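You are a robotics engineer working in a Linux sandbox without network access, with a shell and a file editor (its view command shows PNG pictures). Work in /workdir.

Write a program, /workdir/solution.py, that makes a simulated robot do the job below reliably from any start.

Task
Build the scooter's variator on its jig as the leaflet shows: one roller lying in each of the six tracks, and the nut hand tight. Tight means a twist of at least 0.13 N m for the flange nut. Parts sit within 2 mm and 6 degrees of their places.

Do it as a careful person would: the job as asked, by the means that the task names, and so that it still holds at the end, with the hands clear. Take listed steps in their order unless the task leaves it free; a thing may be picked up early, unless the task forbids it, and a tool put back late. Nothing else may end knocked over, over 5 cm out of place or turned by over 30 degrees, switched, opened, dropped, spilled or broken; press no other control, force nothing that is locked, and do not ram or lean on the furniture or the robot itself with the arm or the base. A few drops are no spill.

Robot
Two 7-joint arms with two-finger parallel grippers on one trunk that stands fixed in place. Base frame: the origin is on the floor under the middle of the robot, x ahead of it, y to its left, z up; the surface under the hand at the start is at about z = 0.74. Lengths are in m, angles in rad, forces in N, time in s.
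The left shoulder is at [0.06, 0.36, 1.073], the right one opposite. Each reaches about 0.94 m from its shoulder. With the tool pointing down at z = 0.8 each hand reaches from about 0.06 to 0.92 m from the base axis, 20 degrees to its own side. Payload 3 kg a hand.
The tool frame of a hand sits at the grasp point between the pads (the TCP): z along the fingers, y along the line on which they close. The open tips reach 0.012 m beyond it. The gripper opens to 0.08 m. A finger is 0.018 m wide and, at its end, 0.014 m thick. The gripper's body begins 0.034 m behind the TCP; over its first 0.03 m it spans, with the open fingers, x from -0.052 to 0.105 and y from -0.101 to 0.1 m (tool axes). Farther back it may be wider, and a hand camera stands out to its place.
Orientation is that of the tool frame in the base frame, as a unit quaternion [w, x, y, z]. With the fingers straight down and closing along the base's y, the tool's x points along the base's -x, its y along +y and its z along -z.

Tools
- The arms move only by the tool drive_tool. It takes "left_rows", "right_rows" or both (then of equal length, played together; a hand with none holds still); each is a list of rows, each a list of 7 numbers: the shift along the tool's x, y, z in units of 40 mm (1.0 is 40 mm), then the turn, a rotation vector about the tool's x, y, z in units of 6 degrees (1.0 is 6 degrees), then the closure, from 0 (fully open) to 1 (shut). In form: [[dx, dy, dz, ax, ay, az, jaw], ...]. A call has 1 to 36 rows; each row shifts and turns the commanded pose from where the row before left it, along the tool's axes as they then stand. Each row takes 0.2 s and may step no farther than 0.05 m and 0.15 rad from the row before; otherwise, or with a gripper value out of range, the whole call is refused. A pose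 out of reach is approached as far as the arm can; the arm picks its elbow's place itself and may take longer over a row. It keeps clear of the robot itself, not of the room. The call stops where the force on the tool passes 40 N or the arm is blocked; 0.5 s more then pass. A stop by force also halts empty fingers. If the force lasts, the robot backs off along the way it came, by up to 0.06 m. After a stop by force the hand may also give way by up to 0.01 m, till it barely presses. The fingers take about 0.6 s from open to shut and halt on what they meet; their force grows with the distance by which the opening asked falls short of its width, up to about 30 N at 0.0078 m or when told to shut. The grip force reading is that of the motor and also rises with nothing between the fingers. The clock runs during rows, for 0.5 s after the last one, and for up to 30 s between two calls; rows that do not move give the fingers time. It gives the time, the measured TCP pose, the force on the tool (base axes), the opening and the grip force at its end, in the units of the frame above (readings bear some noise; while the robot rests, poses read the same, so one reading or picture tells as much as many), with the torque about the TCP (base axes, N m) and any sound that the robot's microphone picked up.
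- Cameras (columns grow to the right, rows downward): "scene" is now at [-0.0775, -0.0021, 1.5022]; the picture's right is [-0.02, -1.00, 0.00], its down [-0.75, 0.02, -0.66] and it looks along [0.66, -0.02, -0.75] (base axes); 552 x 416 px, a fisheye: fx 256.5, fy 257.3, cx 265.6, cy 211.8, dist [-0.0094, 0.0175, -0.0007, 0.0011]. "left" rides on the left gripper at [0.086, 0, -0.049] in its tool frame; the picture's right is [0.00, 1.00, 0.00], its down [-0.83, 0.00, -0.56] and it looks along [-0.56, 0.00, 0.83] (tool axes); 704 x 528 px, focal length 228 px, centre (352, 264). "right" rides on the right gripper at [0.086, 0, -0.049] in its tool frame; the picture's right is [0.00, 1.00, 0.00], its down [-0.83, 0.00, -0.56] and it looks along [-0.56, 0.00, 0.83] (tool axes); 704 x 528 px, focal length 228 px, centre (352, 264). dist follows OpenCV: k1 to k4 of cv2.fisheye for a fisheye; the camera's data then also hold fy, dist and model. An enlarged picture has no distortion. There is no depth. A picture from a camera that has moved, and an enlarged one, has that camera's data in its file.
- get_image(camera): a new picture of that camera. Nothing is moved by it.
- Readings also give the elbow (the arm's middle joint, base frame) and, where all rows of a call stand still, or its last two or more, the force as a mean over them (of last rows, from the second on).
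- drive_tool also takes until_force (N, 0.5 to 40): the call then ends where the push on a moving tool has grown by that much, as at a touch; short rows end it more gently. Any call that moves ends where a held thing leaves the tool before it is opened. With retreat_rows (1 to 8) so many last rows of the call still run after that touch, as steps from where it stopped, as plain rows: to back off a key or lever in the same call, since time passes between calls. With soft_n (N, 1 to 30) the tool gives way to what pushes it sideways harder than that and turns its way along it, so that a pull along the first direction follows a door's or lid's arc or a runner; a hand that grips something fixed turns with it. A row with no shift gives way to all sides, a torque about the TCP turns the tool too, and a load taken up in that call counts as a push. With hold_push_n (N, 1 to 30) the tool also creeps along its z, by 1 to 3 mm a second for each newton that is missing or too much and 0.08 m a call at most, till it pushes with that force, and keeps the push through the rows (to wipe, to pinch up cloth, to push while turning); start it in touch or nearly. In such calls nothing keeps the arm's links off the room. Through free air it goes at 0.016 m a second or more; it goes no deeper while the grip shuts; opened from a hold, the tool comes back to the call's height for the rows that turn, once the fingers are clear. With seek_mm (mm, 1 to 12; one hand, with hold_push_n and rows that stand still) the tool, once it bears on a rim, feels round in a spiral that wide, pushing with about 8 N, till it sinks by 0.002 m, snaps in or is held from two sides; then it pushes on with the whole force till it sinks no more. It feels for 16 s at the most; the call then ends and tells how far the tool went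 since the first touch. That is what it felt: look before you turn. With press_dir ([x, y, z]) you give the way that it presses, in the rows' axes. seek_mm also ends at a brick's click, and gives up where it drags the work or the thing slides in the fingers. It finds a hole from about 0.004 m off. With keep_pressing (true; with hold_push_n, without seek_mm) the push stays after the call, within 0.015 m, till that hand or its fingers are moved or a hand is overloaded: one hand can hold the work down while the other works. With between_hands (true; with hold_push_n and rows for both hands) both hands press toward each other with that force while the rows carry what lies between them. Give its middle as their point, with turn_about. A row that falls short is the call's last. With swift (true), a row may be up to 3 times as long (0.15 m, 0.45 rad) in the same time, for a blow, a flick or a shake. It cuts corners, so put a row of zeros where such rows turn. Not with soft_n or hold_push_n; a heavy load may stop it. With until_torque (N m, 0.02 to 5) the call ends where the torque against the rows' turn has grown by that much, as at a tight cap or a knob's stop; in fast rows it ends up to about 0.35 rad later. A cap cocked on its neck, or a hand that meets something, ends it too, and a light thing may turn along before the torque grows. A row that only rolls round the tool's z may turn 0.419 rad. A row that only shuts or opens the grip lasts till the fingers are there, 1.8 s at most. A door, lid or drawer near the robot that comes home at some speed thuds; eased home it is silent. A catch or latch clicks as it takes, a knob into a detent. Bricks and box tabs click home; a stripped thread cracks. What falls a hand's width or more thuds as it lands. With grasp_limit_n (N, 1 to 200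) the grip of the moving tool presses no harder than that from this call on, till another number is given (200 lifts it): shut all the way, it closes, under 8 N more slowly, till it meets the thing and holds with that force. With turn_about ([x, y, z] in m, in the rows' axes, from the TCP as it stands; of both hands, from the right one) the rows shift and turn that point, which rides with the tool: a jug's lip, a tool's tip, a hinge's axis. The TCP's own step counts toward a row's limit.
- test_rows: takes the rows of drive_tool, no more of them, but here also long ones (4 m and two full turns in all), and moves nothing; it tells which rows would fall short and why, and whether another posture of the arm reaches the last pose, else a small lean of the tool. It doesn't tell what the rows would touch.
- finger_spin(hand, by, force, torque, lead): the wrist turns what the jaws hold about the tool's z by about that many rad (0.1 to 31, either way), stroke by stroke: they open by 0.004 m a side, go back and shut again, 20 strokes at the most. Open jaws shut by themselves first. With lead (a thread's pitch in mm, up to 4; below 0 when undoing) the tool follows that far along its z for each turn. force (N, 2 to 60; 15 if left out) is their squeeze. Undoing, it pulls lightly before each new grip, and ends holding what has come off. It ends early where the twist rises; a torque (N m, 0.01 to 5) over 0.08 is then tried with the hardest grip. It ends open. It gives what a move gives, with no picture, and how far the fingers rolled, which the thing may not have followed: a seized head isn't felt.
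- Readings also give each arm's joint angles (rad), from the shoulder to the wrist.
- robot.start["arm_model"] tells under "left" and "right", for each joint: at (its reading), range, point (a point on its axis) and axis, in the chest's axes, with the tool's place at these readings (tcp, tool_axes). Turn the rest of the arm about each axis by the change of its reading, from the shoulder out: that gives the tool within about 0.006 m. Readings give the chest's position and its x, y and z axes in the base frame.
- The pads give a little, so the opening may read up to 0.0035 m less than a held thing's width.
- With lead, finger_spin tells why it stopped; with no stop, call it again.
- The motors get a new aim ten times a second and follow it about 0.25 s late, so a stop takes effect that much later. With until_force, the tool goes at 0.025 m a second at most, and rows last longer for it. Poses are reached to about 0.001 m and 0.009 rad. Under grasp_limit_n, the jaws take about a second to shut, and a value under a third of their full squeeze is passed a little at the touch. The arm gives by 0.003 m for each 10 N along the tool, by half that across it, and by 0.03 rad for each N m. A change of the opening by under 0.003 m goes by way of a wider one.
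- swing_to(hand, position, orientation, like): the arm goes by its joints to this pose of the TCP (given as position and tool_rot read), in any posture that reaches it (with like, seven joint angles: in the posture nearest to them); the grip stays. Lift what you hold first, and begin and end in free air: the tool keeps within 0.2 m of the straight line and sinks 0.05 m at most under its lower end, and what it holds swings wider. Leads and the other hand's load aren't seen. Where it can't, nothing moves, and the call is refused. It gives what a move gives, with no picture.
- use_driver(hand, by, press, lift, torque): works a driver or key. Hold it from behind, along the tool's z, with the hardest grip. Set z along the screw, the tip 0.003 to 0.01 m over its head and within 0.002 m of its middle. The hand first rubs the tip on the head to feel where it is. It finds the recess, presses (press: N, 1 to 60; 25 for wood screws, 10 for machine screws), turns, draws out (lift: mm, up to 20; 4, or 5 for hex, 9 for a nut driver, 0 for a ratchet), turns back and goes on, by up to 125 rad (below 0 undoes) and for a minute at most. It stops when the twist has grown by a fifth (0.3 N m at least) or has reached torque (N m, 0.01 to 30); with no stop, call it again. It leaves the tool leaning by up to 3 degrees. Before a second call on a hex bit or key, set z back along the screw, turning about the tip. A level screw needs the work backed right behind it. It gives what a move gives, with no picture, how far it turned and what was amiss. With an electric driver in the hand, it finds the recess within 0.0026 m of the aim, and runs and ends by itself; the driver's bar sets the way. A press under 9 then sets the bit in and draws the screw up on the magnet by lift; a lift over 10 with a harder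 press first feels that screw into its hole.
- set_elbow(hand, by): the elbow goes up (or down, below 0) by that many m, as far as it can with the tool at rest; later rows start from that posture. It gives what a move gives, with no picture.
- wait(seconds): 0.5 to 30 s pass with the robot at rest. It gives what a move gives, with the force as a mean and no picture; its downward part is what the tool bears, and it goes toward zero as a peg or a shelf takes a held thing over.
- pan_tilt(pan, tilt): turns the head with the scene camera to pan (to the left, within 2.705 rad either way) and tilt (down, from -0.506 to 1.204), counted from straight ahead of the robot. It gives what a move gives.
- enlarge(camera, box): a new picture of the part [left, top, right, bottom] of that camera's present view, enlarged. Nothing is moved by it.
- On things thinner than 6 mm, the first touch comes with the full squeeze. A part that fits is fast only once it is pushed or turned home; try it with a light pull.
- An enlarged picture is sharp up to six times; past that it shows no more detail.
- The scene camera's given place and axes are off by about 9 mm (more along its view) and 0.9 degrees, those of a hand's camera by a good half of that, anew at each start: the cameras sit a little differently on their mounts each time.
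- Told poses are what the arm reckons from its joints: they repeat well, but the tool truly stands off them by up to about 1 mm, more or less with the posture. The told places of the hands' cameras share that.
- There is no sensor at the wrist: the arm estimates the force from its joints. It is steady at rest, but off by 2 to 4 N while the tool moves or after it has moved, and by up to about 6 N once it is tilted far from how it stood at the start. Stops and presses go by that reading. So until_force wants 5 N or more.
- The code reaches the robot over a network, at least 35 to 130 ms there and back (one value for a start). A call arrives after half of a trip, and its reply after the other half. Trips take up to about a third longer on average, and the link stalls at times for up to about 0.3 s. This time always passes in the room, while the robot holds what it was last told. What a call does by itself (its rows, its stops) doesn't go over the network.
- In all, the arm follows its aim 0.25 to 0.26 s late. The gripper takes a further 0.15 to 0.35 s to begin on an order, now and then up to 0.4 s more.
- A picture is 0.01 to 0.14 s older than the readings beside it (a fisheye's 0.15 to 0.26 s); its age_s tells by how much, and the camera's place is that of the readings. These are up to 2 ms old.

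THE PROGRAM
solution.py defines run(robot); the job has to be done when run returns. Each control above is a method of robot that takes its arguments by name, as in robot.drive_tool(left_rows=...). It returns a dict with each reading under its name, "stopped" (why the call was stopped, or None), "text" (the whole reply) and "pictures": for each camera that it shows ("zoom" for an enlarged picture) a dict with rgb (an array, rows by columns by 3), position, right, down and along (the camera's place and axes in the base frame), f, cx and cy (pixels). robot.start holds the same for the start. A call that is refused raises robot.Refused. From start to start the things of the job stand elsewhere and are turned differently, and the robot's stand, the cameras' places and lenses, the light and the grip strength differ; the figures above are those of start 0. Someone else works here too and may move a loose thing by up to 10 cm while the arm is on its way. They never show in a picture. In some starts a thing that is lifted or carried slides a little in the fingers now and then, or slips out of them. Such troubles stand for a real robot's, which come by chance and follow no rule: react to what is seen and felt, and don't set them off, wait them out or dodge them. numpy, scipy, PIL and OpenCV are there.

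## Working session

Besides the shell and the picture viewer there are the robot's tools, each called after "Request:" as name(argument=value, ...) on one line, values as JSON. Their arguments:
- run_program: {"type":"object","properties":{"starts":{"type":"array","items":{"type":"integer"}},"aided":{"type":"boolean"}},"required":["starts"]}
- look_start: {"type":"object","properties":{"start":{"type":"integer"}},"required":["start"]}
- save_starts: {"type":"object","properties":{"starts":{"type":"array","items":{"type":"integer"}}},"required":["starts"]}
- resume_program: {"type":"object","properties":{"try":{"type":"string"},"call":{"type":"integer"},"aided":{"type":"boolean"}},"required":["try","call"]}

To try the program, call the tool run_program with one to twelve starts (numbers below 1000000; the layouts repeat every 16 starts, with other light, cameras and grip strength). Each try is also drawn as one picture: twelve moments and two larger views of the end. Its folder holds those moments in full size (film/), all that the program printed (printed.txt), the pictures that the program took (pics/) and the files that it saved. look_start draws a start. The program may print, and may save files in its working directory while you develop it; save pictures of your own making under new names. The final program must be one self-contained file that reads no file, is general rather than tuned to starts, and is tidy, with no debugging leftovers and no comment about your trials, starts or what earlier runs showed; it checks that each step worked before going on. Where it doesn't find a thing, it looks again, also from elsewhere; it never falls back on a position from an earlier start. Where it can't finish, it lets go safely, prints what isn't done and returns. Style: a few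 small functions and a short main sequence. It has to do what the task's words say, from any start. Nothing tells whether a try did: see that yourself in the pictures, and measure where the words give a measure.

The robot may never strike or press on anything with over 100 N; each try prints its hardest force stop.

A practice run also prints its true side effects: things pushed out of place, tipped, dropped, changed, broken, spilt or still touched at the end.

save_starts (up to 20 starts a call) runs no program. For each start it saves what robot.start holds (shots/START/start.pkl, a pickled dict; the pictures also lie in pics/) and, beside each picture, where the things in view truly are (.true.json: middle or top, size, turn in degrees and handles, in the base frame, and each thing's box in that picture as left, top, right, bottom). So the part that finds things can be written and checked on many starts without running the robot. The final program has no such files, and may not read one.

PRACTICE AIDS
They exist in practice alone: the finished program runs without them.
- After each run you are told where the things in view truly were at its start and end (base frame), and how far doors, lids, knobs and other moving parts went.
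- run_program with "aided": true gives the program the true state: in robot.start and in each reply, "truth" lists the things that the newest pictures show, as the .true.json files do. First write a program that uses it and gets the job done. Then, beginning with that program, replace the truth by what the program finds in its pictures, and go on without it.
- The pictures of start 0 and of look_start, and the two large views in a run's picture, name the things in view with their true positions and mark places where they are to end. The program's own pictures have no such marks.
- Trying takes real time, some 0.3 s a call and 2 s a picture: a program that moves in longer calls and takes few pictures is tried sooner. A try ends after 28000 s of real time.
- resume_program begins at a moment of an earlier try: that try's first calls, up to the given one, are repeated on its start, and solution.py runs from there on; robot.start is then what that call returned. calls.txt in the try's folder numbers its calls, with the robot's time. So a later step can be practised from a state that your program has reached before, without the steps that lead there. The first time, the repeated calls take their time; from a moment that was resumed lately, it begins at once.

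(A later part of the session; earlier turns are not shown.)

View /tmp/m.png

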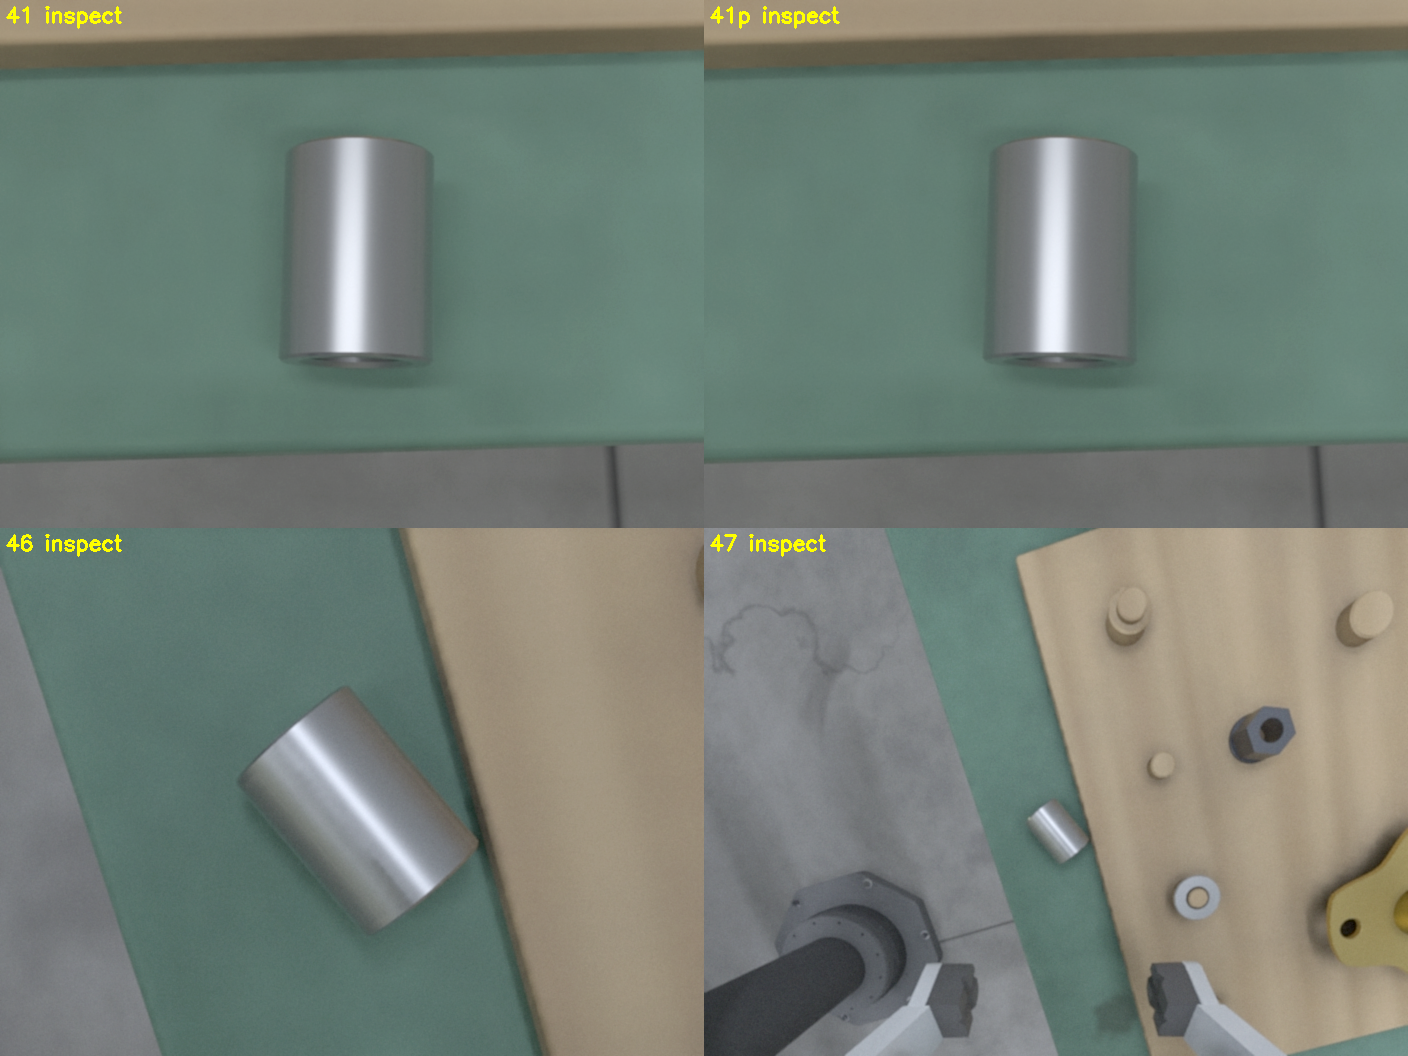

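```bash
cd /workdir && cat src/2_shapes.py src/3_vision.py
```

```text
# --------------------------------------------------------------- part shapes

def circle(radius, z, centre=(0, 0, 0), corners=48):
    return polar(radius, np.linspace(0, 360, corners + 1), z) + centre


def rectangle(x0, x1, y, z):
    return np.array([(x0, -y, z), (x1, -y, z), (x1, y, z), (x0, y, z), (x0, -y, z)])


def strokes(lines, spacing):
    """Evenly spaced points on polylines, and the lines' directions there."""
    points, directions = [np.zeros((0, 3))], [np.zeros((0, 3))]
    for line in lines:
        steps = np.diff(np.asarray(line, float), axis=0)
        ends = np.cumsum(norm(steps, axis=1))
        count = max(1, round(ends[-1] / spacing))
        at = (np.arange(count) + 0.5) * ends[-1] / count
        k = np.searchsorted(ends, at)
        points.append(np.asarray(line)[k + 1] - unit(steps[k]) * (ends[k] - at)[:, None])
        directions.append(unit(steps[k]))
    return np.vstack(points), np.vstack(directions)


class Block(NamedTuple):
    """An obstacle: an upright cylinder, tube or box on the floor of a frame."""
    top: float
    radius: float = 0.0
    bore: float = -np.inf
    half: tuple = (0.0, 0.0)
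    frame: np.ndarray = np.eye(4)

    def moved(self, T):
        return self._replace(frame=T @ self.frame)

    @property
    def summit(self):
        x, y, z, foot = self.frame[2]
        return foot + max(z, 0) * self.top + np.hypot(x, y) * (self.radius + norm(self.half))

    def distance(self, points):
        q = apply(inv(self.frame), points)
        x, y = np.abs(q[..., 0]) - self.half[0], np.abs(q[..., 1]) - self.half[1]
        out = np.hypot(np.maximum(x, 0), np.maximum(y, 0)) + np.minimum(np.maximum(x, y), 0)
        return np.maximum(np.maximum(out - self.radius, self.bore - out), np.maximum(q[..., 2] - self.top, -q[..., 2]))


def box(x0, x1, y0, y1, top):
    return Block(top, half=((x1 - x0) / 2, (y1 - y0) / 2), frame=shift(((x0 + x1) / 2, (y0 + y1) / 2, 0)))


class Shape:
    """A turned body, given by its section (radius, height), and further edges on it.

    rings: the section's corners that show as edges (all if left out);
    posts: upright cylinders (centre, radius, foot, top);
    grain: the size of the features that a search needs;
    period: its symmetry about the axis (0 if round); reversible: alike from both ends;
    topples: it may also be found on its side or its head;
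    blocks: the room it takes, beginning with the piece that is gripped.
    """

    def __init__(self, name, tint, section, rings=None, lines=(), posts=(), grain=0.6, period=0,
                 reversible=False, topples=False, blocks=None):
        self.name, self.tint, self.grain, self.period, self.topples = name, np.array(tint), grain, period, topples
        self.radius, self.height = np.max(section, axis=0)
        self.section, self.middle = np.array(section), Z * self.height / 2
        self.corners = np.vstack([circle(self.radius, z, corners=8) for z in (0, self.height)])
        self.blocks = blocks or [Block(self.height, self.radius)]
        rings = section if rings is None else rings
        lines = [circle(r, z) for r, z in rings if r > 0] + list(lines)
        self.points, self.directions = strokes(lines, 2.5 * grain)
        self.posts = list(posts) + [(np.zeros(3), r, z0, z1) for (r, z0), (r1, z1) in zip(rings, rings[1:])
                                    if r == r1 and z1 > z0 + 3]
        solid = np.zeros((round(self.height * 10) + 3, round(self.radius * 10) + 3), np.uint8)
        cv2.fillPoly(solid, [np.round(np.array(section) * 10).astype(np.int32) + (0, 1)], 1)
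        self.solid = cv2.erode(solid, np.ones((3, 3))) > 0
        flip = shift(Z * self.height) @ turn(X * 180)
        lying = shift(Z * self.radius) @ turn(Y * 90) @ shift(-self.middle)
        self.likenesses = np.array([T for end in [np.eye(4), flip][:1 + reversible]
                                    for T in spun(end, 360, period or 15)])
        step = 15 if period < 120 else 600 / self.radius / (period / 60)
        self.rests = [spun(np.eye(4), period, step)]
        if topples:
            self.rests.append([turn(Z * a) @ T for a in range(0, 180 if reversible else 360, 15)
                               for T in spun(lying, period, 20)])
        if topples and not reversible:
            self.rests.append(spun(flip, period, step))

    def resting(self, spot, tilt, yaw):
        """The pose, tilted from upright, in which it stands just over a spot."""
        T = turn(Z * yaw) @ turn(Y * tilt) @ shift(-self.middle)
        lowest = (self.section @ (-abs(T[2, 0]), T[2, 2])).min() + T[2, 3]
        return shift(spot + Z * (0.5 - lowest)) @ T

    def contains(self, points):
        rows, columns = self.solid.shape
        r = np.minimum(np.hypot(points[..., 0], points[..., 1]) * 10 + 0.5, columns - 1)
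        z = np.clip(points[..., 2] * 10 + 1.5, 0, rows - 1)
        return self.solid[z.astype(int), r.astype(int)]

    def edges(self, eye):
        """The edge points, and their directions, that show from a point in its frame."""
        points, directions = [self.points], [self.directions]
        for centre, radius, foot, top in self.posts:
            away = np.hypot(*(eye - centre)[:2])
            if away > 1.5 * radius:
                sides = bearing(eye - centre) + np.degrees(np.arccos(radius / away)) * np.array([-1, 1])
                heights = np.arange(foot + self.grain, top, 2 * self.grain)
                points.append(centre + polar(radius, sides[:, None], heights).reshape(-1, 3))
                directions.append(np.tile(Z, (len(points[-1]), 1)))
        points, directions = np.vstack(points), np.vstack(directions)
        sight = points[:, None] + unit(eye - points)[:, None] * SIGHT_STEPS
        shows = ~self.contains(sight).any(axis=1)
        return points[shows], directions[shows]


def ring_section(inner, outer, height, bevel_in, bevel_out):
    return [(inner + bevel_in, 0), (outer - bevel_out, 0), (outer, bevel_out),
            (outer, height - bevel_out), (outer - bevel_out, height), (inner + bevel_in, height),
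            (inner, height - bevel_in), (inner, bevel_in)]


def plate_outline():
    angles = np.arange(0, 361, 4)
    radii = np.interp(np.abs(wrap(angles, 120)), [0, 22, 28, 36, 44, 52, 60],
                      [42.5, 42.5, 41, 36.7, 33, 30.5, 29.6])
    return polar(radii, angles, 2)


SIGHT_STEPS = np.geomspace(0.3, 40, 14)[:, None]
PINS = polar(33, np.array([0, 120, 240]))
TRACKS = np.arange(30, 360, 60)

# Tints: how much redder than blue, how much greener than both, and the leeway in each.
GREY, BLUE, YELLOW = (-0.1, -0.02, 0.22, 0.09), (-0.87, -0.02, 0.35, 0.15), (0.69, 0.21, 0.2, 0.1)
WOOD, RED = (0.36, 0.04, 0.15, 0.1), (0.7, -0.31, 0.45, 0.22)

SHIM = Shape("dark shim", GREY, ring_section(7, 13.5, 2, 0.35, 0.4), reversible=True)
WASHER = Shape("bright washer", GREY, ring_section(5.4, 11, 2.5, 0.4, 0.4), reversible=True)
SLEEVE = Shape("steel sleeve", GREY, ring_section(6.7, 10, 28, 0.8, 0.42), reversible=True, topples=True)
ROLLER = Shape("roller", BLUE, ring_section(2.9, 8, 13, 0, 0.75)[:-2], lines=[circle(5.7, 0), circle(5.7, 13)],
               reversible=True, topples=True)
BUSH = Shape("guide bush", GREY, [(3.7, 0), (4.45, 0), (4.9, 0.45), (4.9, 5.45), (7.75, 5.45), (7.75, 14.6),
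                                  (7.35, 15), (3.7, 15), (3.15, 14.45), (3.15, 0.55)], topples=True)
NUT = Shape("flange nut", GREY, [(5.3, 0), (11.5, 0), (11.5, 1.6), (9.5, 1.6), (9.5, 14), (5.3, 14)],
            rings=[(5.25, 0), (11.5, 0.33), (11.5, 1.57), (5.27, 14)],
            lines=[circle(10.97, 14, corners=6)] + [polar(10.97, a, np.array([2, 14])) for a in range(0, 360, 60)],
            period=60, topples=True, blocks=[Block(14, 11), Block(1.6, 11.5)])
PLATE = Shape("ramp plate", YELLOW, [(6.8, 0), (29, 0), (29, 2), (12.8, 2), (12.8, 12.3), (7.6, 12.7), (6.8, 11.8)],
              rings=[(12.8, 2.1), (12.8, 12.3), (7.6, 12.7), (6.8, 11.8)],
              lines=[plate_outline()] + [circle(5.3, 2, pin) for pin in PINS],
              grain=1, period=120, blocks=[Block(12.7, 12.8), Block(2, 42.5)])
SHEAVE = Shape("sliding sheave", GREY, [(10.3, 0), (14, 0), (45, 7.4), (45, 26), (42, 26), (42, 17.8),
                                        (13.5, 17.8), (13.5, 25.5), (10.3, 25.5)],
               rings=[(45, 7.4), (45, 26), (41.9, 26), (13.5, 25.5), (10.9, 25.5)],
               lines=[circle(2, 38.6, pin) for pin in PINS]
               + [apply(turn(Z * a), [(15, y, 17.8), (40, y, 17.8)]) for a in TRACKS for y in (-7.15, 7.15)],
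               posts=[(pin, 2.9, 24, 38) for pin in PINS], grain=1, period=120,
               blocks=[Block(25.5, 13.5), Block(17.8, 45), Block(26, 45, 42)]
               + [Block(38.6, 2.9, frame=shift(pin)) for pin in PINS])
PIN = Shape("pin", GREY, [(0, 29), (2.9, 29), (2.9, 37.7), (2, 38.6), (0, 38.6)])
JIG = Shape("jig", RED, [(0, 36), (45, 36), (45, 39), (6.4, 48.5), (6.4, 88.5), (5, 90), (5, 102.5),
                         (4, 102.5), (4, 104.5), (0, 104.5)],
            rings=[(45, 39), (4, 104.5)], posts=[(np.zeros(3), 6.4, 50, 88)],
            lines=[rectangle(-70.6, -57.3, 50.1, 14.2), circle(4, 104.5), circle(4, 104.5)]
            + [circle(4.5, 16.2, (x, y, 0)) for x in (-63, 63) for y in (-78.1, 78.1)], grain=1.2, period=360,
            blocks=[box(-75, 75, -90, 90, 14.2), Block(47, 47), Block(89, 6.4), Block(104.5, 5)])
BOARD = Shape("board", WOOD, [(0, 0), (100, 0), (100, 12), (0, 12)], rings=[], lines=[rectangle(-100, 100, 140, 12)],
              grain=2.5, period=180, blocks=[box(-100, 100, -140, 140, 12)])


# -------------------------------------------------------------------- vision

class View:
    """A picture of a hand camera, with the poses of the camera and the tool."""

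    def __init__(self, picture, tool, mount, gap, white):
        self.rgb, self.focal, self.white = picture["rgb"], picture["f"], white
        self.centre = np.array([picture["cx"], picture["cy"]]) - 0.5
        self.tool, self.camera, self.gap = tool, tool @ mount, gap
        self.eye = self.camera[:3, 3]
        self.levels, self.screens = {}, []  # screens: blocks that may hide what is looked for

    def pixels(self, points):
        q = (points - self.eye) @ self.camera[:3, :3]
        return q[..., :2] / np.maximum(q[..., 2:], 1) * self.focal + self.centre

    def on_level(self, pixels, z):
        """The points at height z that show at some pixels."""
        rays = (pixels - self.centre) / self.focal @ self.camera[:3, :2].T + self.camera[:3, 2]
        return self.eye + rays * (z - self.eye[2]) / np.minimum(rays[..., 2:], -1e-3)

    def scale(self, point):
        """Pixels to the mm at a point."""
        return self.focal / ((point - self.eye) @ self.camera[:3, 2])

    def shows(self, points):
        """Which points are in the picture and not behind the hand."""
        uv = self.pixels(points)
        shown = ((uv > 2) & (uv < np.array(self.rgb.shape[1::-1]) - 3)).all(axis=-1)
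        here, eye = apply(inv(self.tool), points), apply(inv(self.tool), self.eye)
        for x in (-9.5, 0, 9.5):
            part = (x - here[..., 0]) / (eye[0] - here[..., 0])
            y, z = np.moveaxis(here + (eye - here) * part[..., None], -1, 0)[1:]
            y = np.abs(y) - self.gap / 2 - np.clip(-7 - z, 0, 17) * 0.6
            shown &= ~((part > 0) & (part < 1) & ((z < -32) | ((z < 12.5) & (y > -0.3) & (y < 15.5))))
        return shown

    def sees(self, points):
        """Which points are shown, and not behind a screen either."""
        sight = points[:, None] + unit(self.eye - points)[:, None] * np.arange(1.5, 60, 2)[:, None]
        return np.all([self.shows(points)] + [block.distance(sight).min(axis=1) > 0 for block in self.screens], axis=0)

    def colours(self, points):
        uv = self.pixels(points).astype(np.float32)[None]
        return cv2.remap(self.rgb, uv, None, cv2.INTER_LINEAR, borderMode=cv2.BORDER_REPLICATE)[0]

    def tinted(self, colours, tint):
        """Which colours have a tint, by the light that makes the label white."""
        red, green, blue = np.moveaxis(np.log((colours + 1.0) / self.white), -1, 0)
        return np.hypot((red - blue - tint[0]) / tint[2], (green - (red + blue) / 2 - tint[1]) / tint[3]) < 1

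    def fills(self, shape, T):
        """How much of a posed shape's girth shows its tint."""
        return self.tinted(self.colours(apply(T, circle(0.88 * shape.radius, shape.height / 2))), shape.tint).mean()

    def patches(self, tint, size, least, region, known=(), level=TABLE + 12):
        """Yields the pixels, fullest first, where a tint fills a least share of a square this many mm wide.

        known: bodies (sets of points) to leave out; the caller may add to them on the way."""
        colours = cv2.resize(self.rgb, None, fx=0.25, fy=0.25, interpolation=cv2.INTER_AREA)
        pixels = np.moveaxis(np.indices(colours.shape[:2])[::-1], 0, -1) * 4 + 1.5
        inside = region(self.on_level(pixels, level)) & region(self.on_level(pixels, level - 10))
        mask = np.float32(self.tinted(colours, tint) & inside)
        width = int(size * self.scale(self.on_level(pixels.mean(axis=(0, 1)), level - 12)) / 8) * 2 + 1
        for _ in range(12):
            for points in known:
                if self.shows(points).any():
                    cv2.fillConvexPoly(mask, cv2.convexHull(np.int32(self.pixels(points) / 4)), 0)
            fill = cv2.blur(mask, (width, width), borderType=cv2.BORDER_CONSTANT)
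            _, most, _, (u, v) = cv2.minMaxLoc(cv2.GaussianBlur(fill, (0, 0), width / 6))
            if most < least:
                return
            yield pixels[v, u]
            cv2.circle(mask, (u, v), width * 3 // 4, 0, -1)

    def level(self, shrink):
        """The picture's slopes at 1 / shrink of its size, their noise, and a map of its
        edges as complex numbers: strength up to 1, and twice the normal's angle."""
        if shrink not in self.levels:
            image = cv2.GaussianBlur(np.sqrt(self.rgb.astype(np.float32) + 4), (0, 0), 0.45 * shrink + 0.5)
            image = cv2.warpAffine(image, np.eye(2, 3) / shrink, (round(image.shape[1] / shrink),
                                                                 round(image.shape[0] / shrink)),
                                   borderMode=cv2.BORDER_REPLICATE)
            gx, gy = (cv2.Scharr(image, -1, *order) / 32 for order in ((1, 0), (0, 1)))
            double = ((gx + 1j * gy) ** 2).sum(axis=2)
            size = np.sqrt(np.abs(double)).astype(np.float32) + 1e-6
            noise = 2.5 * np.median(size) + 0.02
            crest = (size / cv2.dilate(size, np.ones((3, 3)))) ** 2
            edges = double / (size ** 2 + (1.5 * noise) ** 2) * crest
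            self.levels[shrink] = gx, gy, noise, edges.astype(np.complex64)
        return self.levels[shrink]

    def outline(self, shape, T):
        """The visible edge points of a posed shape, their pixels and their normals there."""
        points, directions = shape.edges(apply(inv(T), self.eye))
        world = apply(T, points)
        shown = self.sees(world) if self.screens else self.shows(world)
        uv = self.pixels(world[shown])
        along = unit(self.pixels(apply(T, points[shown] + 0.1 * directions[shown])) - uv)
        return points[shown], uv, along[:, ::-1] * (1, -1)

    def crossings(self, uv, normals, shrink, span):
        """Offsets and strengths of the edges that cross the normals near the pixels."""
        gx, gy, noise, _ = self.level(shrink)
        steps = np.arange(-span - 1, span + 2)
        at = (uv[:, None] / shrink + normals[:, None] * steps[:, None]).astype(np.float32)
        gx, gy = (cv2.remap(g, at, None, cv2.INTER_LINEAR) for g in (gx, gy))
        nx, ny = normals.T[:, :, None, None]
        across, aside = norm(gx * nx + gy * ny, axis=2), norm(gx * ny - gy * nx, axis=2)[:, 1:-1]
        before, here, after = across[:, :-2], across[:, 1:-1], across[:, 2:]
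        peak = (here > before) & (here >= after)
        offsets = steps[1:-1] + peak * (after - before) / (4 * here - 2 * before - 2 * after + 1e-9 + ~peak)
        size = np.maximum(here - 1.5 * aside, 0) ** 2
        return offsets * shrink, peak * size / (size + noise ** 2)


def grain_in(view, shape, T):
    """How far the picture may be shrunk for a search of this shape."""
    return max(1.0, round(2 * view.scale(T[:3, 3]) * shape.grain) / 2)


def search(view, shape, guesses, reach):
    """Slides each guessed pose over the picture by up to reach; gives (score, pose), best first."""
    shrink = grain_in(view, shape, guesses[0])
    span = int(reach * view.scale(guesses[0][:3, 3]) / shrink) + 1
    edges = np.pad(view.level(shrink)[3], span + 1)
    slides = np.mgrid[-span:span + 1, -span:span + 1].reshape(2, -1)
    found = []
    for T in guesses:
        _, uv, normals = view.outline(shape, T)
        if len(uv) < 12:
            continue
        u, v = np.round(uv / shrink).astype(int).T + span + 1
        met = edges.take((v * edges.shape[1] + u)[:, None] + slides[1] * edges.shape[1] + slides[0])
        scores = ((normals @ (1, -1j)).astype(np.complex64) ** 2 @ met).real / len(uv)
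        middle = apply(T, shape.middle)
        slide = view.camera[:3, :2] @ slides[:, scores.argmax()] * shrink / view.scale(middle)
        ray = unit(middle + slide - view.eye)
        found.append((scores.max(), shift(slide - ray * slide[2] / ray[2] if ray[2] < -0.4 else slide) @ T))
    return sorted(found, key=lambda item: -item[0])


def refine(view, shape, T, slack, axes=np.eye(4)):
    """Fits a shape's edges to the picture's; gives (share of edges met, pose).

    slack: how far it is likely to shift along and turn about the given axes."""
    middle = placed(axes, apply(T, shape.middle))
    start = inv(middle) @ T
    slack = np.maximum(np.array(slack, float), 1e-4)
    x, coarse = np.zeros(6), grain_in(view, shape, T)

    def posed(change):
        return middle @ shift(change[:3]) @ turn(change[3:]) @ start

    for shrink in (coarse, max(1.0, round(coarse) / 2), max(1.0, round(coarse / 2) / 2)):
        points, uv, normals = view.outline(shape, posed(x))
        if len(uv) < 12:
            return 0.0, T
        slopes = np.stack([((view.pixels(apply(posed(x + 0.01 * e), points)) - uv) * normals).sum(1) * 100
                           for e in np.eye(6)], axis=1)
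        offsets, strengths = view.crossings(uv, normals, shrink, 6)
        step = np.zeros(6)
        for width in np.geomspace(2.2, 0.7, 8) * shrink:
            votes = strengths * np.exp(-0.5 * ((offsets - (slopes @ step)[:, None]) / width) ** 2)
            total = votes.sum(axis=1) + 1e-9
            weighted = slopes.T * total / (total + 0.3) / (3 * width) ** 2
            step = np.linalg.solve(weighted @ slopes + np.diag(slack ** -2),
                                   weighted @ ((votes * offsets).sum(axis=1) / total) - x / slack ** 2)
        x = x + step
    misses = (offsets - (slopes @ step)[:, None]) / shrink
    return (strengths * np.exp(-0.5 * misses ** 2)).max(axis=1).mean(), posed(x)


def locate(view, shape, guesses, reach, slack, keep=3):
    """The best fit (score, pose) of a shape near some guessed poses."""
    fits = [refine(view, shape, T, slack) for _, T in search(view, shape, guesses, reach)[:keep]]
    return max(fits, key=lambda fit: fit[0], default=(0.0, guesses[0]))


LENS = np.array([[0, -0.8271, -0.5621, 86], [1, 0, 0, 0], [0, -0.5621, 0.8271, -49], [0, 0, 0, 1]])


def fit_mount(views, seen, jig):
    """The camera's pose on the hand, and the jig's, under which all views of the jig agree.

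    seen: the jig's pose as fitted in each view."""
    marks = np.vstack([rectangle(-63, 63, 78, 16)[:4], circle(45, 38.7, corners=4)[:4], [Z * 105] * 2])
    local = [apply(inv(view.camera) @ T, marks) for view, T in zip(views, seen)]

    def unpack(x):
        return LENS @ shift(x[:3]) @ turn(x[3:6]), jig @ shift(x[6:9]) @ turn(Z * x[9])

    def errors(x):
        mount, T = unpack(x)
        misses = []
        for view, true in zip(views, local):
            q = apply(inv(view.tool @ mount) @ T, marks)
            misses.append((q[:, :2] / q[:, 2:] - true[:, :2] / true[:, 2:]) * true[:, 2:])
        return np.ravel(misses)

    return unpack(least_squares(errors, np.zeros(10), loss="soft_l1", f_scale=0.3).x)
```

```bash
cd /workdir && cat dev/st.py dev/ed.py dev/mk.sh; grep -h "SHOVE" runs/04[1-5]_*/log.txt | cut -c1-150; grep -l "SHOVE" runs/0*/log.txt
```

```text
import sys; sys.path.insert(0,'/workdir/dev')
from util import *
import util
class R: start={f'{s}_{k}':v for s in ('left','right') for k,v in (('position',[.4,0,1]),('tool_rot',[0,0,1,0]))}
def lean(T): return '%.0f/%.0f'%(angle_between(T[:3,2],-Z),np.degrees(np.arcsin(T[2,0])))
def bench_of(s):
    B=Bench([Hand(R,'right'),Hand(R,'left')]); B.set_jig(s['jig']); B.boards={k:Part(BOARD,T) for k,T in s['boards'].items()}
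    B.sightings=[Part(SHAPES[n],T,sc) for n,T,sc in s['loose']]; B.built=[Part(SHAPES[n],T,sc) for n,T,sc in s['built']]; B.setbacks=s['setbacks']
    for h,m in zip(B.hands,s['mounts']): h.mount=m
    return B
def states(run): return pickle.load(open(glob.glob(f'/workdir/runs/{run}*/states.pkl')[0],'rb'))
def desc(p): return p and '%s %.1f %s>%s stop=%s from %s to %s w%.0f'%(p.hand.side,p.cost,lean(p.start@p.grip.tool),lean(p.goal@p.grip.tool),p.stopover,p.part.middle.round(),apply(p.goal,p.part.shape.middle).round(),p.grip.width)
def fake_turn(B,angle):
    sh,=B.fitted(SHEAVE); B.move_built(sh,sh.pose@turn(Z*angle),ROTOR); print('   turn',angle)
util.turn_sheave=fake_turn
def sub(f,a,b):
    f='/workdir/src/'+f if not f.startswith('/') else f
    s=open(f).read(); assert s.count(a)==1,(f,s.count(a),a); open(f,'w').write(s.replace(a,b))
def cut(f,a,b,new):
    f='/workdir/src/'+f if not f.startswith('/') else f
    s=open(f).read(); i=s.index(a); j=s.index(b,i) if b else len(s); open(f,'w').write(s[:i]+new+s[j:])
#!/bin/bash
cd /workdir; cat src/[1-8]_*.py dev/devlog.py "$@" > solution.py; python3 -m py_compile solution.py; date
 471.6 c221  SHOVE 8.18 7.97 [ 0. 80.  0.] lean 30 tip 30
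 363.1 c194  SHOVE 9.25 10.39 [69.28 40.    0.  ] lean 45 tip 45
 509.0 c250  SHOVE 4.38 9.66 [11.65 43.47  0.  ] lean 30 tip 30
 170.6 c93   SHOVE 12.71 3.54 [-40.   -69.28   0.  ] lean 0 tip -0
 265.2 c124  SHOVE 14.26 3.77 [-56.57 -56.57   0.  ] lean 10 tip 10
 453.0 c204  SHOVE 9.25 7.77 [ 0. 80.  0.] lean 30 tip 30
 401.1 c199  SHOVE 10.06 10.32 [69.28 40.    0.  ] lean 45 tip 45
 599.0 c285  SHOVE 4.34 9.66 [11.65 43.47  0.  ] lean 30 tip 30
 438.5 c221  SHOVE 9.40 10.24 [69.28 40.    0.  ] lean 45 tip 45
 517.6 c250  SHOVE 4.53 9.50 [11.65 43.47  0.  ] lean 30 tip 30
 252.3 c126  SHOVE 9.44 3.94 [-69.28 -40.     0.  ] lean 0 tip -0
 404.1 c208  SHOVE 15.12 2.81 [ -6.21 -23.18   0.  ] lean 10 tip 10
 458.5 c206  SHOVE 9.96 7.68 [ 0. 80.  0.] lean 30 tip 30
 175.3 c93   SHOVE 8.33 3.88 [-69.28 -40.     0.  ] lean 10 tip 10
 342.3 c185  SHOVE 10.26 10.38 [69.28 40.    0.  ] lean 45 tip 45
 513.4 c250  SHOVE 5.37 10.38 [11.65 43.47  0.  ] lean 30 tip 30
runs/034_start101/log.txt
runs/035_start106/log.txt
runs/036_start113/log.txt
runs/036_start117/log.txt
runs/036_start121/log.txt
runs/036_start125/log.txt
runs/039_start117/log.txt
runs/040_start117/log.txt
runs/041_start129/log.txt
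runs/041_start133/log.txt
runs/041_start138/log.txt
runs/042_start141/log.txt
runs/042_start145/log.txt
runs/042_start149/log.txt
runs/042_start154/log.txt
runs/044_start165/log.txt
runs/044_start170/log.txt
runs/045_start173/log.txt
runs/045_start174/log.txt
runs/045_start177/log.txt
runs/045_start178/log.txt
runs/045_start181/log.txt
runs/045_start186/log.txt
```

```bash
cd /workdir && for f in $(grep -l "SHOVE" runs/04[1-5]_*/log.txt); do echo "== $f"; grep -n -B4 -A16 "SHOVE" $f | grep -E "inspect [a-z]+ |SHOVE|scan -?[0-9]|PRINT|heard" | cut -c1-260; done
```

```text
== runs/041_start129/log.txt
402- 471.6 c221  inspect roller 0.85 [ 579.73 -273.74  740.21] ax[0. 0. 1.] yaw -1.6 moved [0.49 0.28 0.23]
404: 471.6 c221  SHOVE 8.18 7.97 [ 0. 80.  0.] lean 30 tip 30
413- 510.0 c230  inspect roller 0.90 [ 570.74 -290.03  740.45] ax[0. 0. 1.] yaw -1.0 moved [-0.48 -0.04  0.26]
420- 529.0 c236  PRINT Setback: the roller has slipped out of the fingers.
== runs/041_start133/log.txt
398- 363.1 c194  inspect roller 0.66 [ 752.54 -222.    748.35] ax[-0.44  0.9   0.  ] yaw 116.4 moved [-0.15  0.45  0.36]
400: 363.1 c194  SHOVE 9.25 10.39 [69.28 40.    0.  ] lean 45 tip 45
408- 394.1 c201  scan -166.60 cpu 0.53 [('roller', 0.57, 758, -213, 748)]
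412- 403.4 c203  inspect roller 0.67 [ 760.08 -219.1   748.29] ax[-0.36  0.93  0.01] yaw 111.0 moved [-0.14  0.03  0.33]
== runs/041_start138/log.txt
471- 509.0 c250  inspect roller 0.66 [ 857.9  -316.87  748.25] ax[ 0.35  0.94 -0.01] yaw -110.4 moved [ 0.02 -0.07  0.3 ]
473: 509.0 c250  SHOVE 4.38 9.66 [11.65 43.47  0.  ] lean 30 tip 30
481- 531.0 c257  scan -157.33 cpu 0.46 [('bush', 0.75, 898, -285, 748), ('roller', 0.72, 865, -295, 746)]
485- 540.2 c259  inspect roller 0.87 [ 864.7  -295.12  740.42] ax[ 0. -0.  1.] yaw 0.9 moved [-0.42  0.08  0.48]
== runs/042_start141/log.txt
148- 170.6 c93   inspect steel sleeve 0.45 [671.72 226.72 750.6 ] ax[-0.09  0.99 -0.06] yaw -85.1 moved [ 1.96 -0.99 -0.07]
150: 170.6 c93   SHOVE 12.71 3.54 [-40.   -69.28   0.  ] lean 0 tip -0
160- 201.6 c101  scan 281.61 cpu 1.99 [('washer', 0.82, 730, 134, 763), ('nut', 0.73, 776, 199, 759), ('plate', 0.71, 831, 99, 770), ('sleeve', 0.44, 648, 208, 750)]
165- 214.2 c105  inspect steel sleeve 0.45 [635.81 214.07 750.89] ax[ 1.    0.   -0.06] yaw -180.0 moved [1.81 5.89 0.07]
188- 265.2 c124  inspect steel sleeve 0.45 [672.57 195.68 750.93] ax[-0.13  0.99 -0.07] yaw -82.7 moved [-3.88 -0.49  0.13]
190: 265.2 c124  SHOVE 14.26 3.77 [-56.57 -56.57   0.  ] lean 10 tip 10
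200- 296.8 c132  scan 263.21 cpu 2.00 [('washer', 0.83, 730, 134, 763), ('nut', 0.75, 776, 199, 759), ('plate', 0.74, 831, 99, 770), ('sleeve', 0.61, 640, 171, 750)]
205- 311.9 c136  inspect steel sleeve 0.61 [641.67 157.84 749.07] ax[-0.14  0.99  0.  ] yaw 98.3 moved [-0.22  0.54 -0.67]
== runs/042_start145/log.txt
377- 453.0 c204  inspect roller 0.86 [ 579.11 -274.13  740.2 ] ax[-0. -0.  1.] yaw -1.4 moved [0.01 0.29 0.26]
379: 453.0 c204  SHOVE 9.25 7.77 [ 0. 80.  0.] lean 30 tip 30
388- 495.1 c213  inspect roller 0.90 [ 570.92 -290.19  740.2 ] ax[ 0. -0.  1.] yaw -1.3 moved [0.34 0.52 0.25]
== runs/042_start149/log.txt
409- 401.1 c199  inspect roller 0.60 [ 752.97 -222.09  748.41] ax[-0.45  0.89 -0.01] yaw -63.5 moved [0.58 0.37 0.37]
411: 401.1 c199  SHOVE 10.06 10.32 [69.28 40.    0.  ] lean 45 tip 45
419- 432.8 c206  scan -166.66 cpu 0.19 [('roller', 0.51, 782, -197, 748)]
423- 443.8 c208  inspect roller 0.53 [ 786.56 -203.1   747.94] ax[-0.52  0.85  0.01] yaw 121.4 moved [ 0.85 -0.17  0.03]
== runs/042_start154/log.txt
532- 599.0 c285  inspect roller 0.72 [ 858.02 -316.36  748.2 ] ax[ 0.35  0.94 -0.  ] yaw -110.3 moved [ 0.45 -0.15  0.26]
534: 599.0 c285  SHOVE 4.34 9.66 [11.65 43.47  0.  ] lean 30 tip 30
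542- 621.6 c292  scan -156.90 cpu 0.81 [('bush', 0.79, 897, -284, 748), ('roller', 0.76, 865, -292, 746)]
546- 631.6 c294  inspect roller 0.88 [ 865.36 -292.14  740.38] ax[ 0. -0.  1.] yaw 0.1 moved [-0.06 -0.43  0.43]
== runs/044_start165/log.txt
472- 438.5 c221  inspect roller 0.63 [ 753.03 -222.12  748.42] ax[-0.45  0.89  0.  ] yaw 116.6 moved [ 0.87 -0.31  0.45]
475: 438.5 c221  SHOVE 9.40 10.24 [69.28 40.    0.  ] lean 45 tip 45
483- 469.2 c228  scan -166.21 cpu 0.28 [('roller', 0.53, 756, -214, 748)]
488- 479.2 c230  inspect roller 0.62 [ 759.32 -219.9   748.29] ax[-0.35  0.94  0.01] yaw 110.7 moved [0.74 0.04 0.3 ]
== runs/044_start170/log.txt
482- 517.6 c250  inspect roller 0.50 [ 858.12 -316.92  748.12] ax[ 0.35  0.94 -0.  ] yaw -110.2 moved [0.19 0.03 0.21]
485: 517.6 c250  SHOVE 4.53 9.50 [11.65 43.47  0.  ] lean 30 tip 30
493- 540.3 c257  scan -157.09 cpu 0.62 [('bush', 0.67, 898, -285, 748), ('roller', 0.65, 865, -297, 746)]
498- 550.2 c259  inspect roller 0.81 [ 864.93 -296.58  740.33] ax[0. 0. 1.] yaw 1.9 moved [-0.29  0.12  0.36]
== runs/045_start173/log.txt
195- 252.3 c126  inspect steel sleeve 0.51 [679.31 170.86 748.86] ax[-0.39  0.92  0.06] yaw 112.8 moved [ 0.18 -1.34 -0.09]
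198: 252.3 c126  SHOVE 9.44 3.94 [-69.28 -40.     0.  ] lean 0 tip -0
202- 277.0 c130      l move<shove<fetch 5 [631.3 158.2 809.8] err [-0.67 -1.36 -0.25] 0.4 gap 0.0 F [1.6 2.4 0. ] Mz 0.07 st 0.00 q 20 -20 34 -27 -1 35 m-41  ['heard: thud']
208- 281.0 c134  scan 254.10 cpu 1.65 [('washer', 0.83, 730, 135, 763), ('nut', 0.68, 776, 200, 759), ('plate', 0.67, 830, 100, 770)]
214- 284.5 c138  scan 225 cpu 1.91 [('washer', 0.78, 730, 135, 763), ('nut', 0.71, 776, 200, 759), ('plate', 0.69, 830, 99, 770)]
== runs/045_start174/log.txt
432- 404.1 c208  inspect roller 0.88 [ 526.5  -523.    740.42] ax[0. 0. 1.] yaw -1.1 moved [0.07 0.31 0.49]
435: 404.1 c208  SHOVE 15.12 2.81 [ -6.21 -23.18   0.  ] lean 10 tip 10
443- 431.9 c215  scan -386.15 cpu 0.40 [('bush', 0.78, 718, -604, 748), ('roller', 0.71, 520, -545, 746)]
448- 438.8 c217  inspect roller 0.86 [ 521.03 -544.54  740.7 ] ax[0. 0. 1.] yaw -1.8 moved [0.58 0.71 0.79]
== runs/045_start177/log.txt
391- 458.5 c206  inspect roller 0.87 [ 579.14 -273.74  740.39] ax[ 0. -0.  1.] yaw -1.2 moved [ 0.58 -0.09  0.31]
394: 458.5 c206  SHOVE 9.96 7.68 [ 0. 80.  0.] lean 30 tip 30
404- 500.2 c215  inspect roller 0.91 [ 570.26 -290.23  740.42] ax[ 0. -0.  1.] yaw -0.2 moved [ 0.02 -0.29  0.47]
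== runs/045_start178/log.txt
147- 175.3 c93   inspect steel sleeve 0.53 [671.67  42.71 750.1 ] ax[ 1.   -0.01 -0.05] yaw 179.5 moved [-0.12 -0.36 -0.53]
150: 175.3 c93   SHOVE 8.33 3.88 [-69.28 -40.     0.  ] lean 10 tip 10
158- 201.9 c100  scan 62.21 cpu 0.73 [('sleeve', 0.49, 633, 16, 750)]
163- 205.6 c102  inspect steel sleeve 0.48 [619.07  12.76 748.68] ax[ 0.97  0.26 -0.01] yaw -164.9 moved [ 0.03  0.16 -1.13]
== runs/045_start181/log.txt
397- 342.3 c185  inspect roller 0.66 [ 753.07 -222.41  748.33] ax[-0.45  0.89  0.  ] yaw 116.7 moved [ 0.68 -0.36  0.35]
400: 342.3 c185  SHOVE 10.26 10.38 [69.28 40.    0.  ] lean 45 tip 45
408- 373.9 c192  scan -166.27 cpu 0.60 [('roller', 0.52, 783, -197, 748)]
413- 385.1 c194  inspect roller 0.58 [ 787.17 -202.76  747.99] ax[-0.56  0.83 -0.  ] yaw -55.8 moved [ 0.59 -0.53 -0.03]
== runs/045_start186/log.txt
485- 513.4 c250  inspect roller 0.51 [ 858.13 -317.88  748.11] ax[ 0.35  0.94 -0.  ] yaw -110.6 moved [-0.23  0.71  0.12]
488: 513.4 c250  SHOVE 5.37 10.38 [11.65 43.47  0.  ] lean 30 tip 30
496- 537.2 c257  scan -157.50 cpu 0.55 [('bush', 0.79, 898, -286, 748), ('roller', 0.54, 863, -304, 748)]
501- 547.2 c259  inspect roller 0.57 [ 860.65 -309.41  748.19] ax[ 0.35  0.94 -0.  ] yaw -110.5 moved [-0.33  0.49  0.23]
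```

```bash
cd /workdir && for f in runs/04[1-5]_*/printed.txt; do echo "$f: $(grep -h -E '^(Setback|Not done)' $f | sed 's/Setback: //' | tr '\n' '|' | cut -c1-600)"; done
```

```text
runs/041_start128/printed.txt: 
runs/041_start129/printed.txt: 
runs/041_start130/printed.txt: 
runs/041_start131/printed.txt: 
runs/041_start132/printed.txt: 
runs/041_start133/printed.txt: 
runs/041_start134/printed.txt: 
runs/041_start135/printed.txt: 
runs/041_start136/printed.txt: 
runs/041_start137/printed.txt: 
runs/041_start138/printed.txt: 
runs/041_start139/printed.txt: 
runs/042_start140/printed.txt: 
runs/042_start141/printed.txt: 
runs/042_start142/printed.txt: 
runs/042_start143/printed.txt: 
runs/042_start145/printed.txt: 
runs/042_start148/printed.txt: 
runs/042_start149/printed.txt: 
runs/042_start154/printed.txt: 
runs/042_start156/printed.txt: 
runs/042_start157/printed.txt: 
runs/042_start158/printed.txt: 
runs/042_start159/printed.txt: 
runs/043_start160/printed.txt: the fingers missed the roller.|
runs/043_start161/printed.txt: the roller has shifted in the fingers.|the roller has slipped out of the fingers.|
runs/043_start162/printed.txt: the flange nut has slipped out of the fingers.|
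runs/043_start163/printed.txt: the fingers missed the guide bush.|
runs/043_start164/printed.txt: 
runs/043_start165/printed.txt: the roller could not be brought into a good grip.|the roller could not be brought into a good grip.|the roller could not be brought into a good grip.|the roller could not be brought into a good grip.|the roller could not be brought into a good grip.|the roller could not be brought into a good grip.|the roller could not be brought into a good grip.|the roller could not be brought into a good grip.|the roller could not be brought into a good grip.|Not done: the nut is not tight; parts not built in: roller (1), ramp plate (1), guide bush (3), bright washer (1), flange nut (1).|
runs/043_start166/printed.txt: 
runs/043_start167/printed.txt: 
runs/043_start168/printed.txt: 
runs/043_start169/printed.txt: 
runs/043_start170/printed.txt: the fingers missed the roller.|the roller has shifted in the fingers.|the roller has shifted in the fingers.|the roller has shifted in the fingers.|the roller has shifted in the fingers.|the roller has shifted in the fingers.|the roller has shifted in the fingers.|the roller has shifted in the fingers.|the roller has shifted in the fingers.|the roller has shifted in the fingers.|the roller has shifted in the fingers.|the roller has shifted in the fingers.|the roller has shifted in the fingers.|the roller has shifted in the fingers.|the roller has shifted in the fingers.|the roller has shifted 
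runs/043_start171/printed.txt: the guide bush does not sit in its place.|the guide bush has slipped out of the fingers.|
runs/044_start165/printed.txt: 
runs/044_start170/printed.txt: 
runs/045_start172/printed.txt: 
runs/045_start173/printed.txt: 
runs/045_start174/printed.txt: 
runs/045_start175/printed.txt: 
runs/045_start177/printed.txt: 
runs/045_start178/printed.txt: 
runs/045_start179/printed.txt: 
runs/045_start180/printed.txt: 
runs/045_start181/printed.txt: 
runs/045_start182/printed.txt: 
runs/045_start185/printed.txt: 
runs/045_start186/printed.txt: 
```

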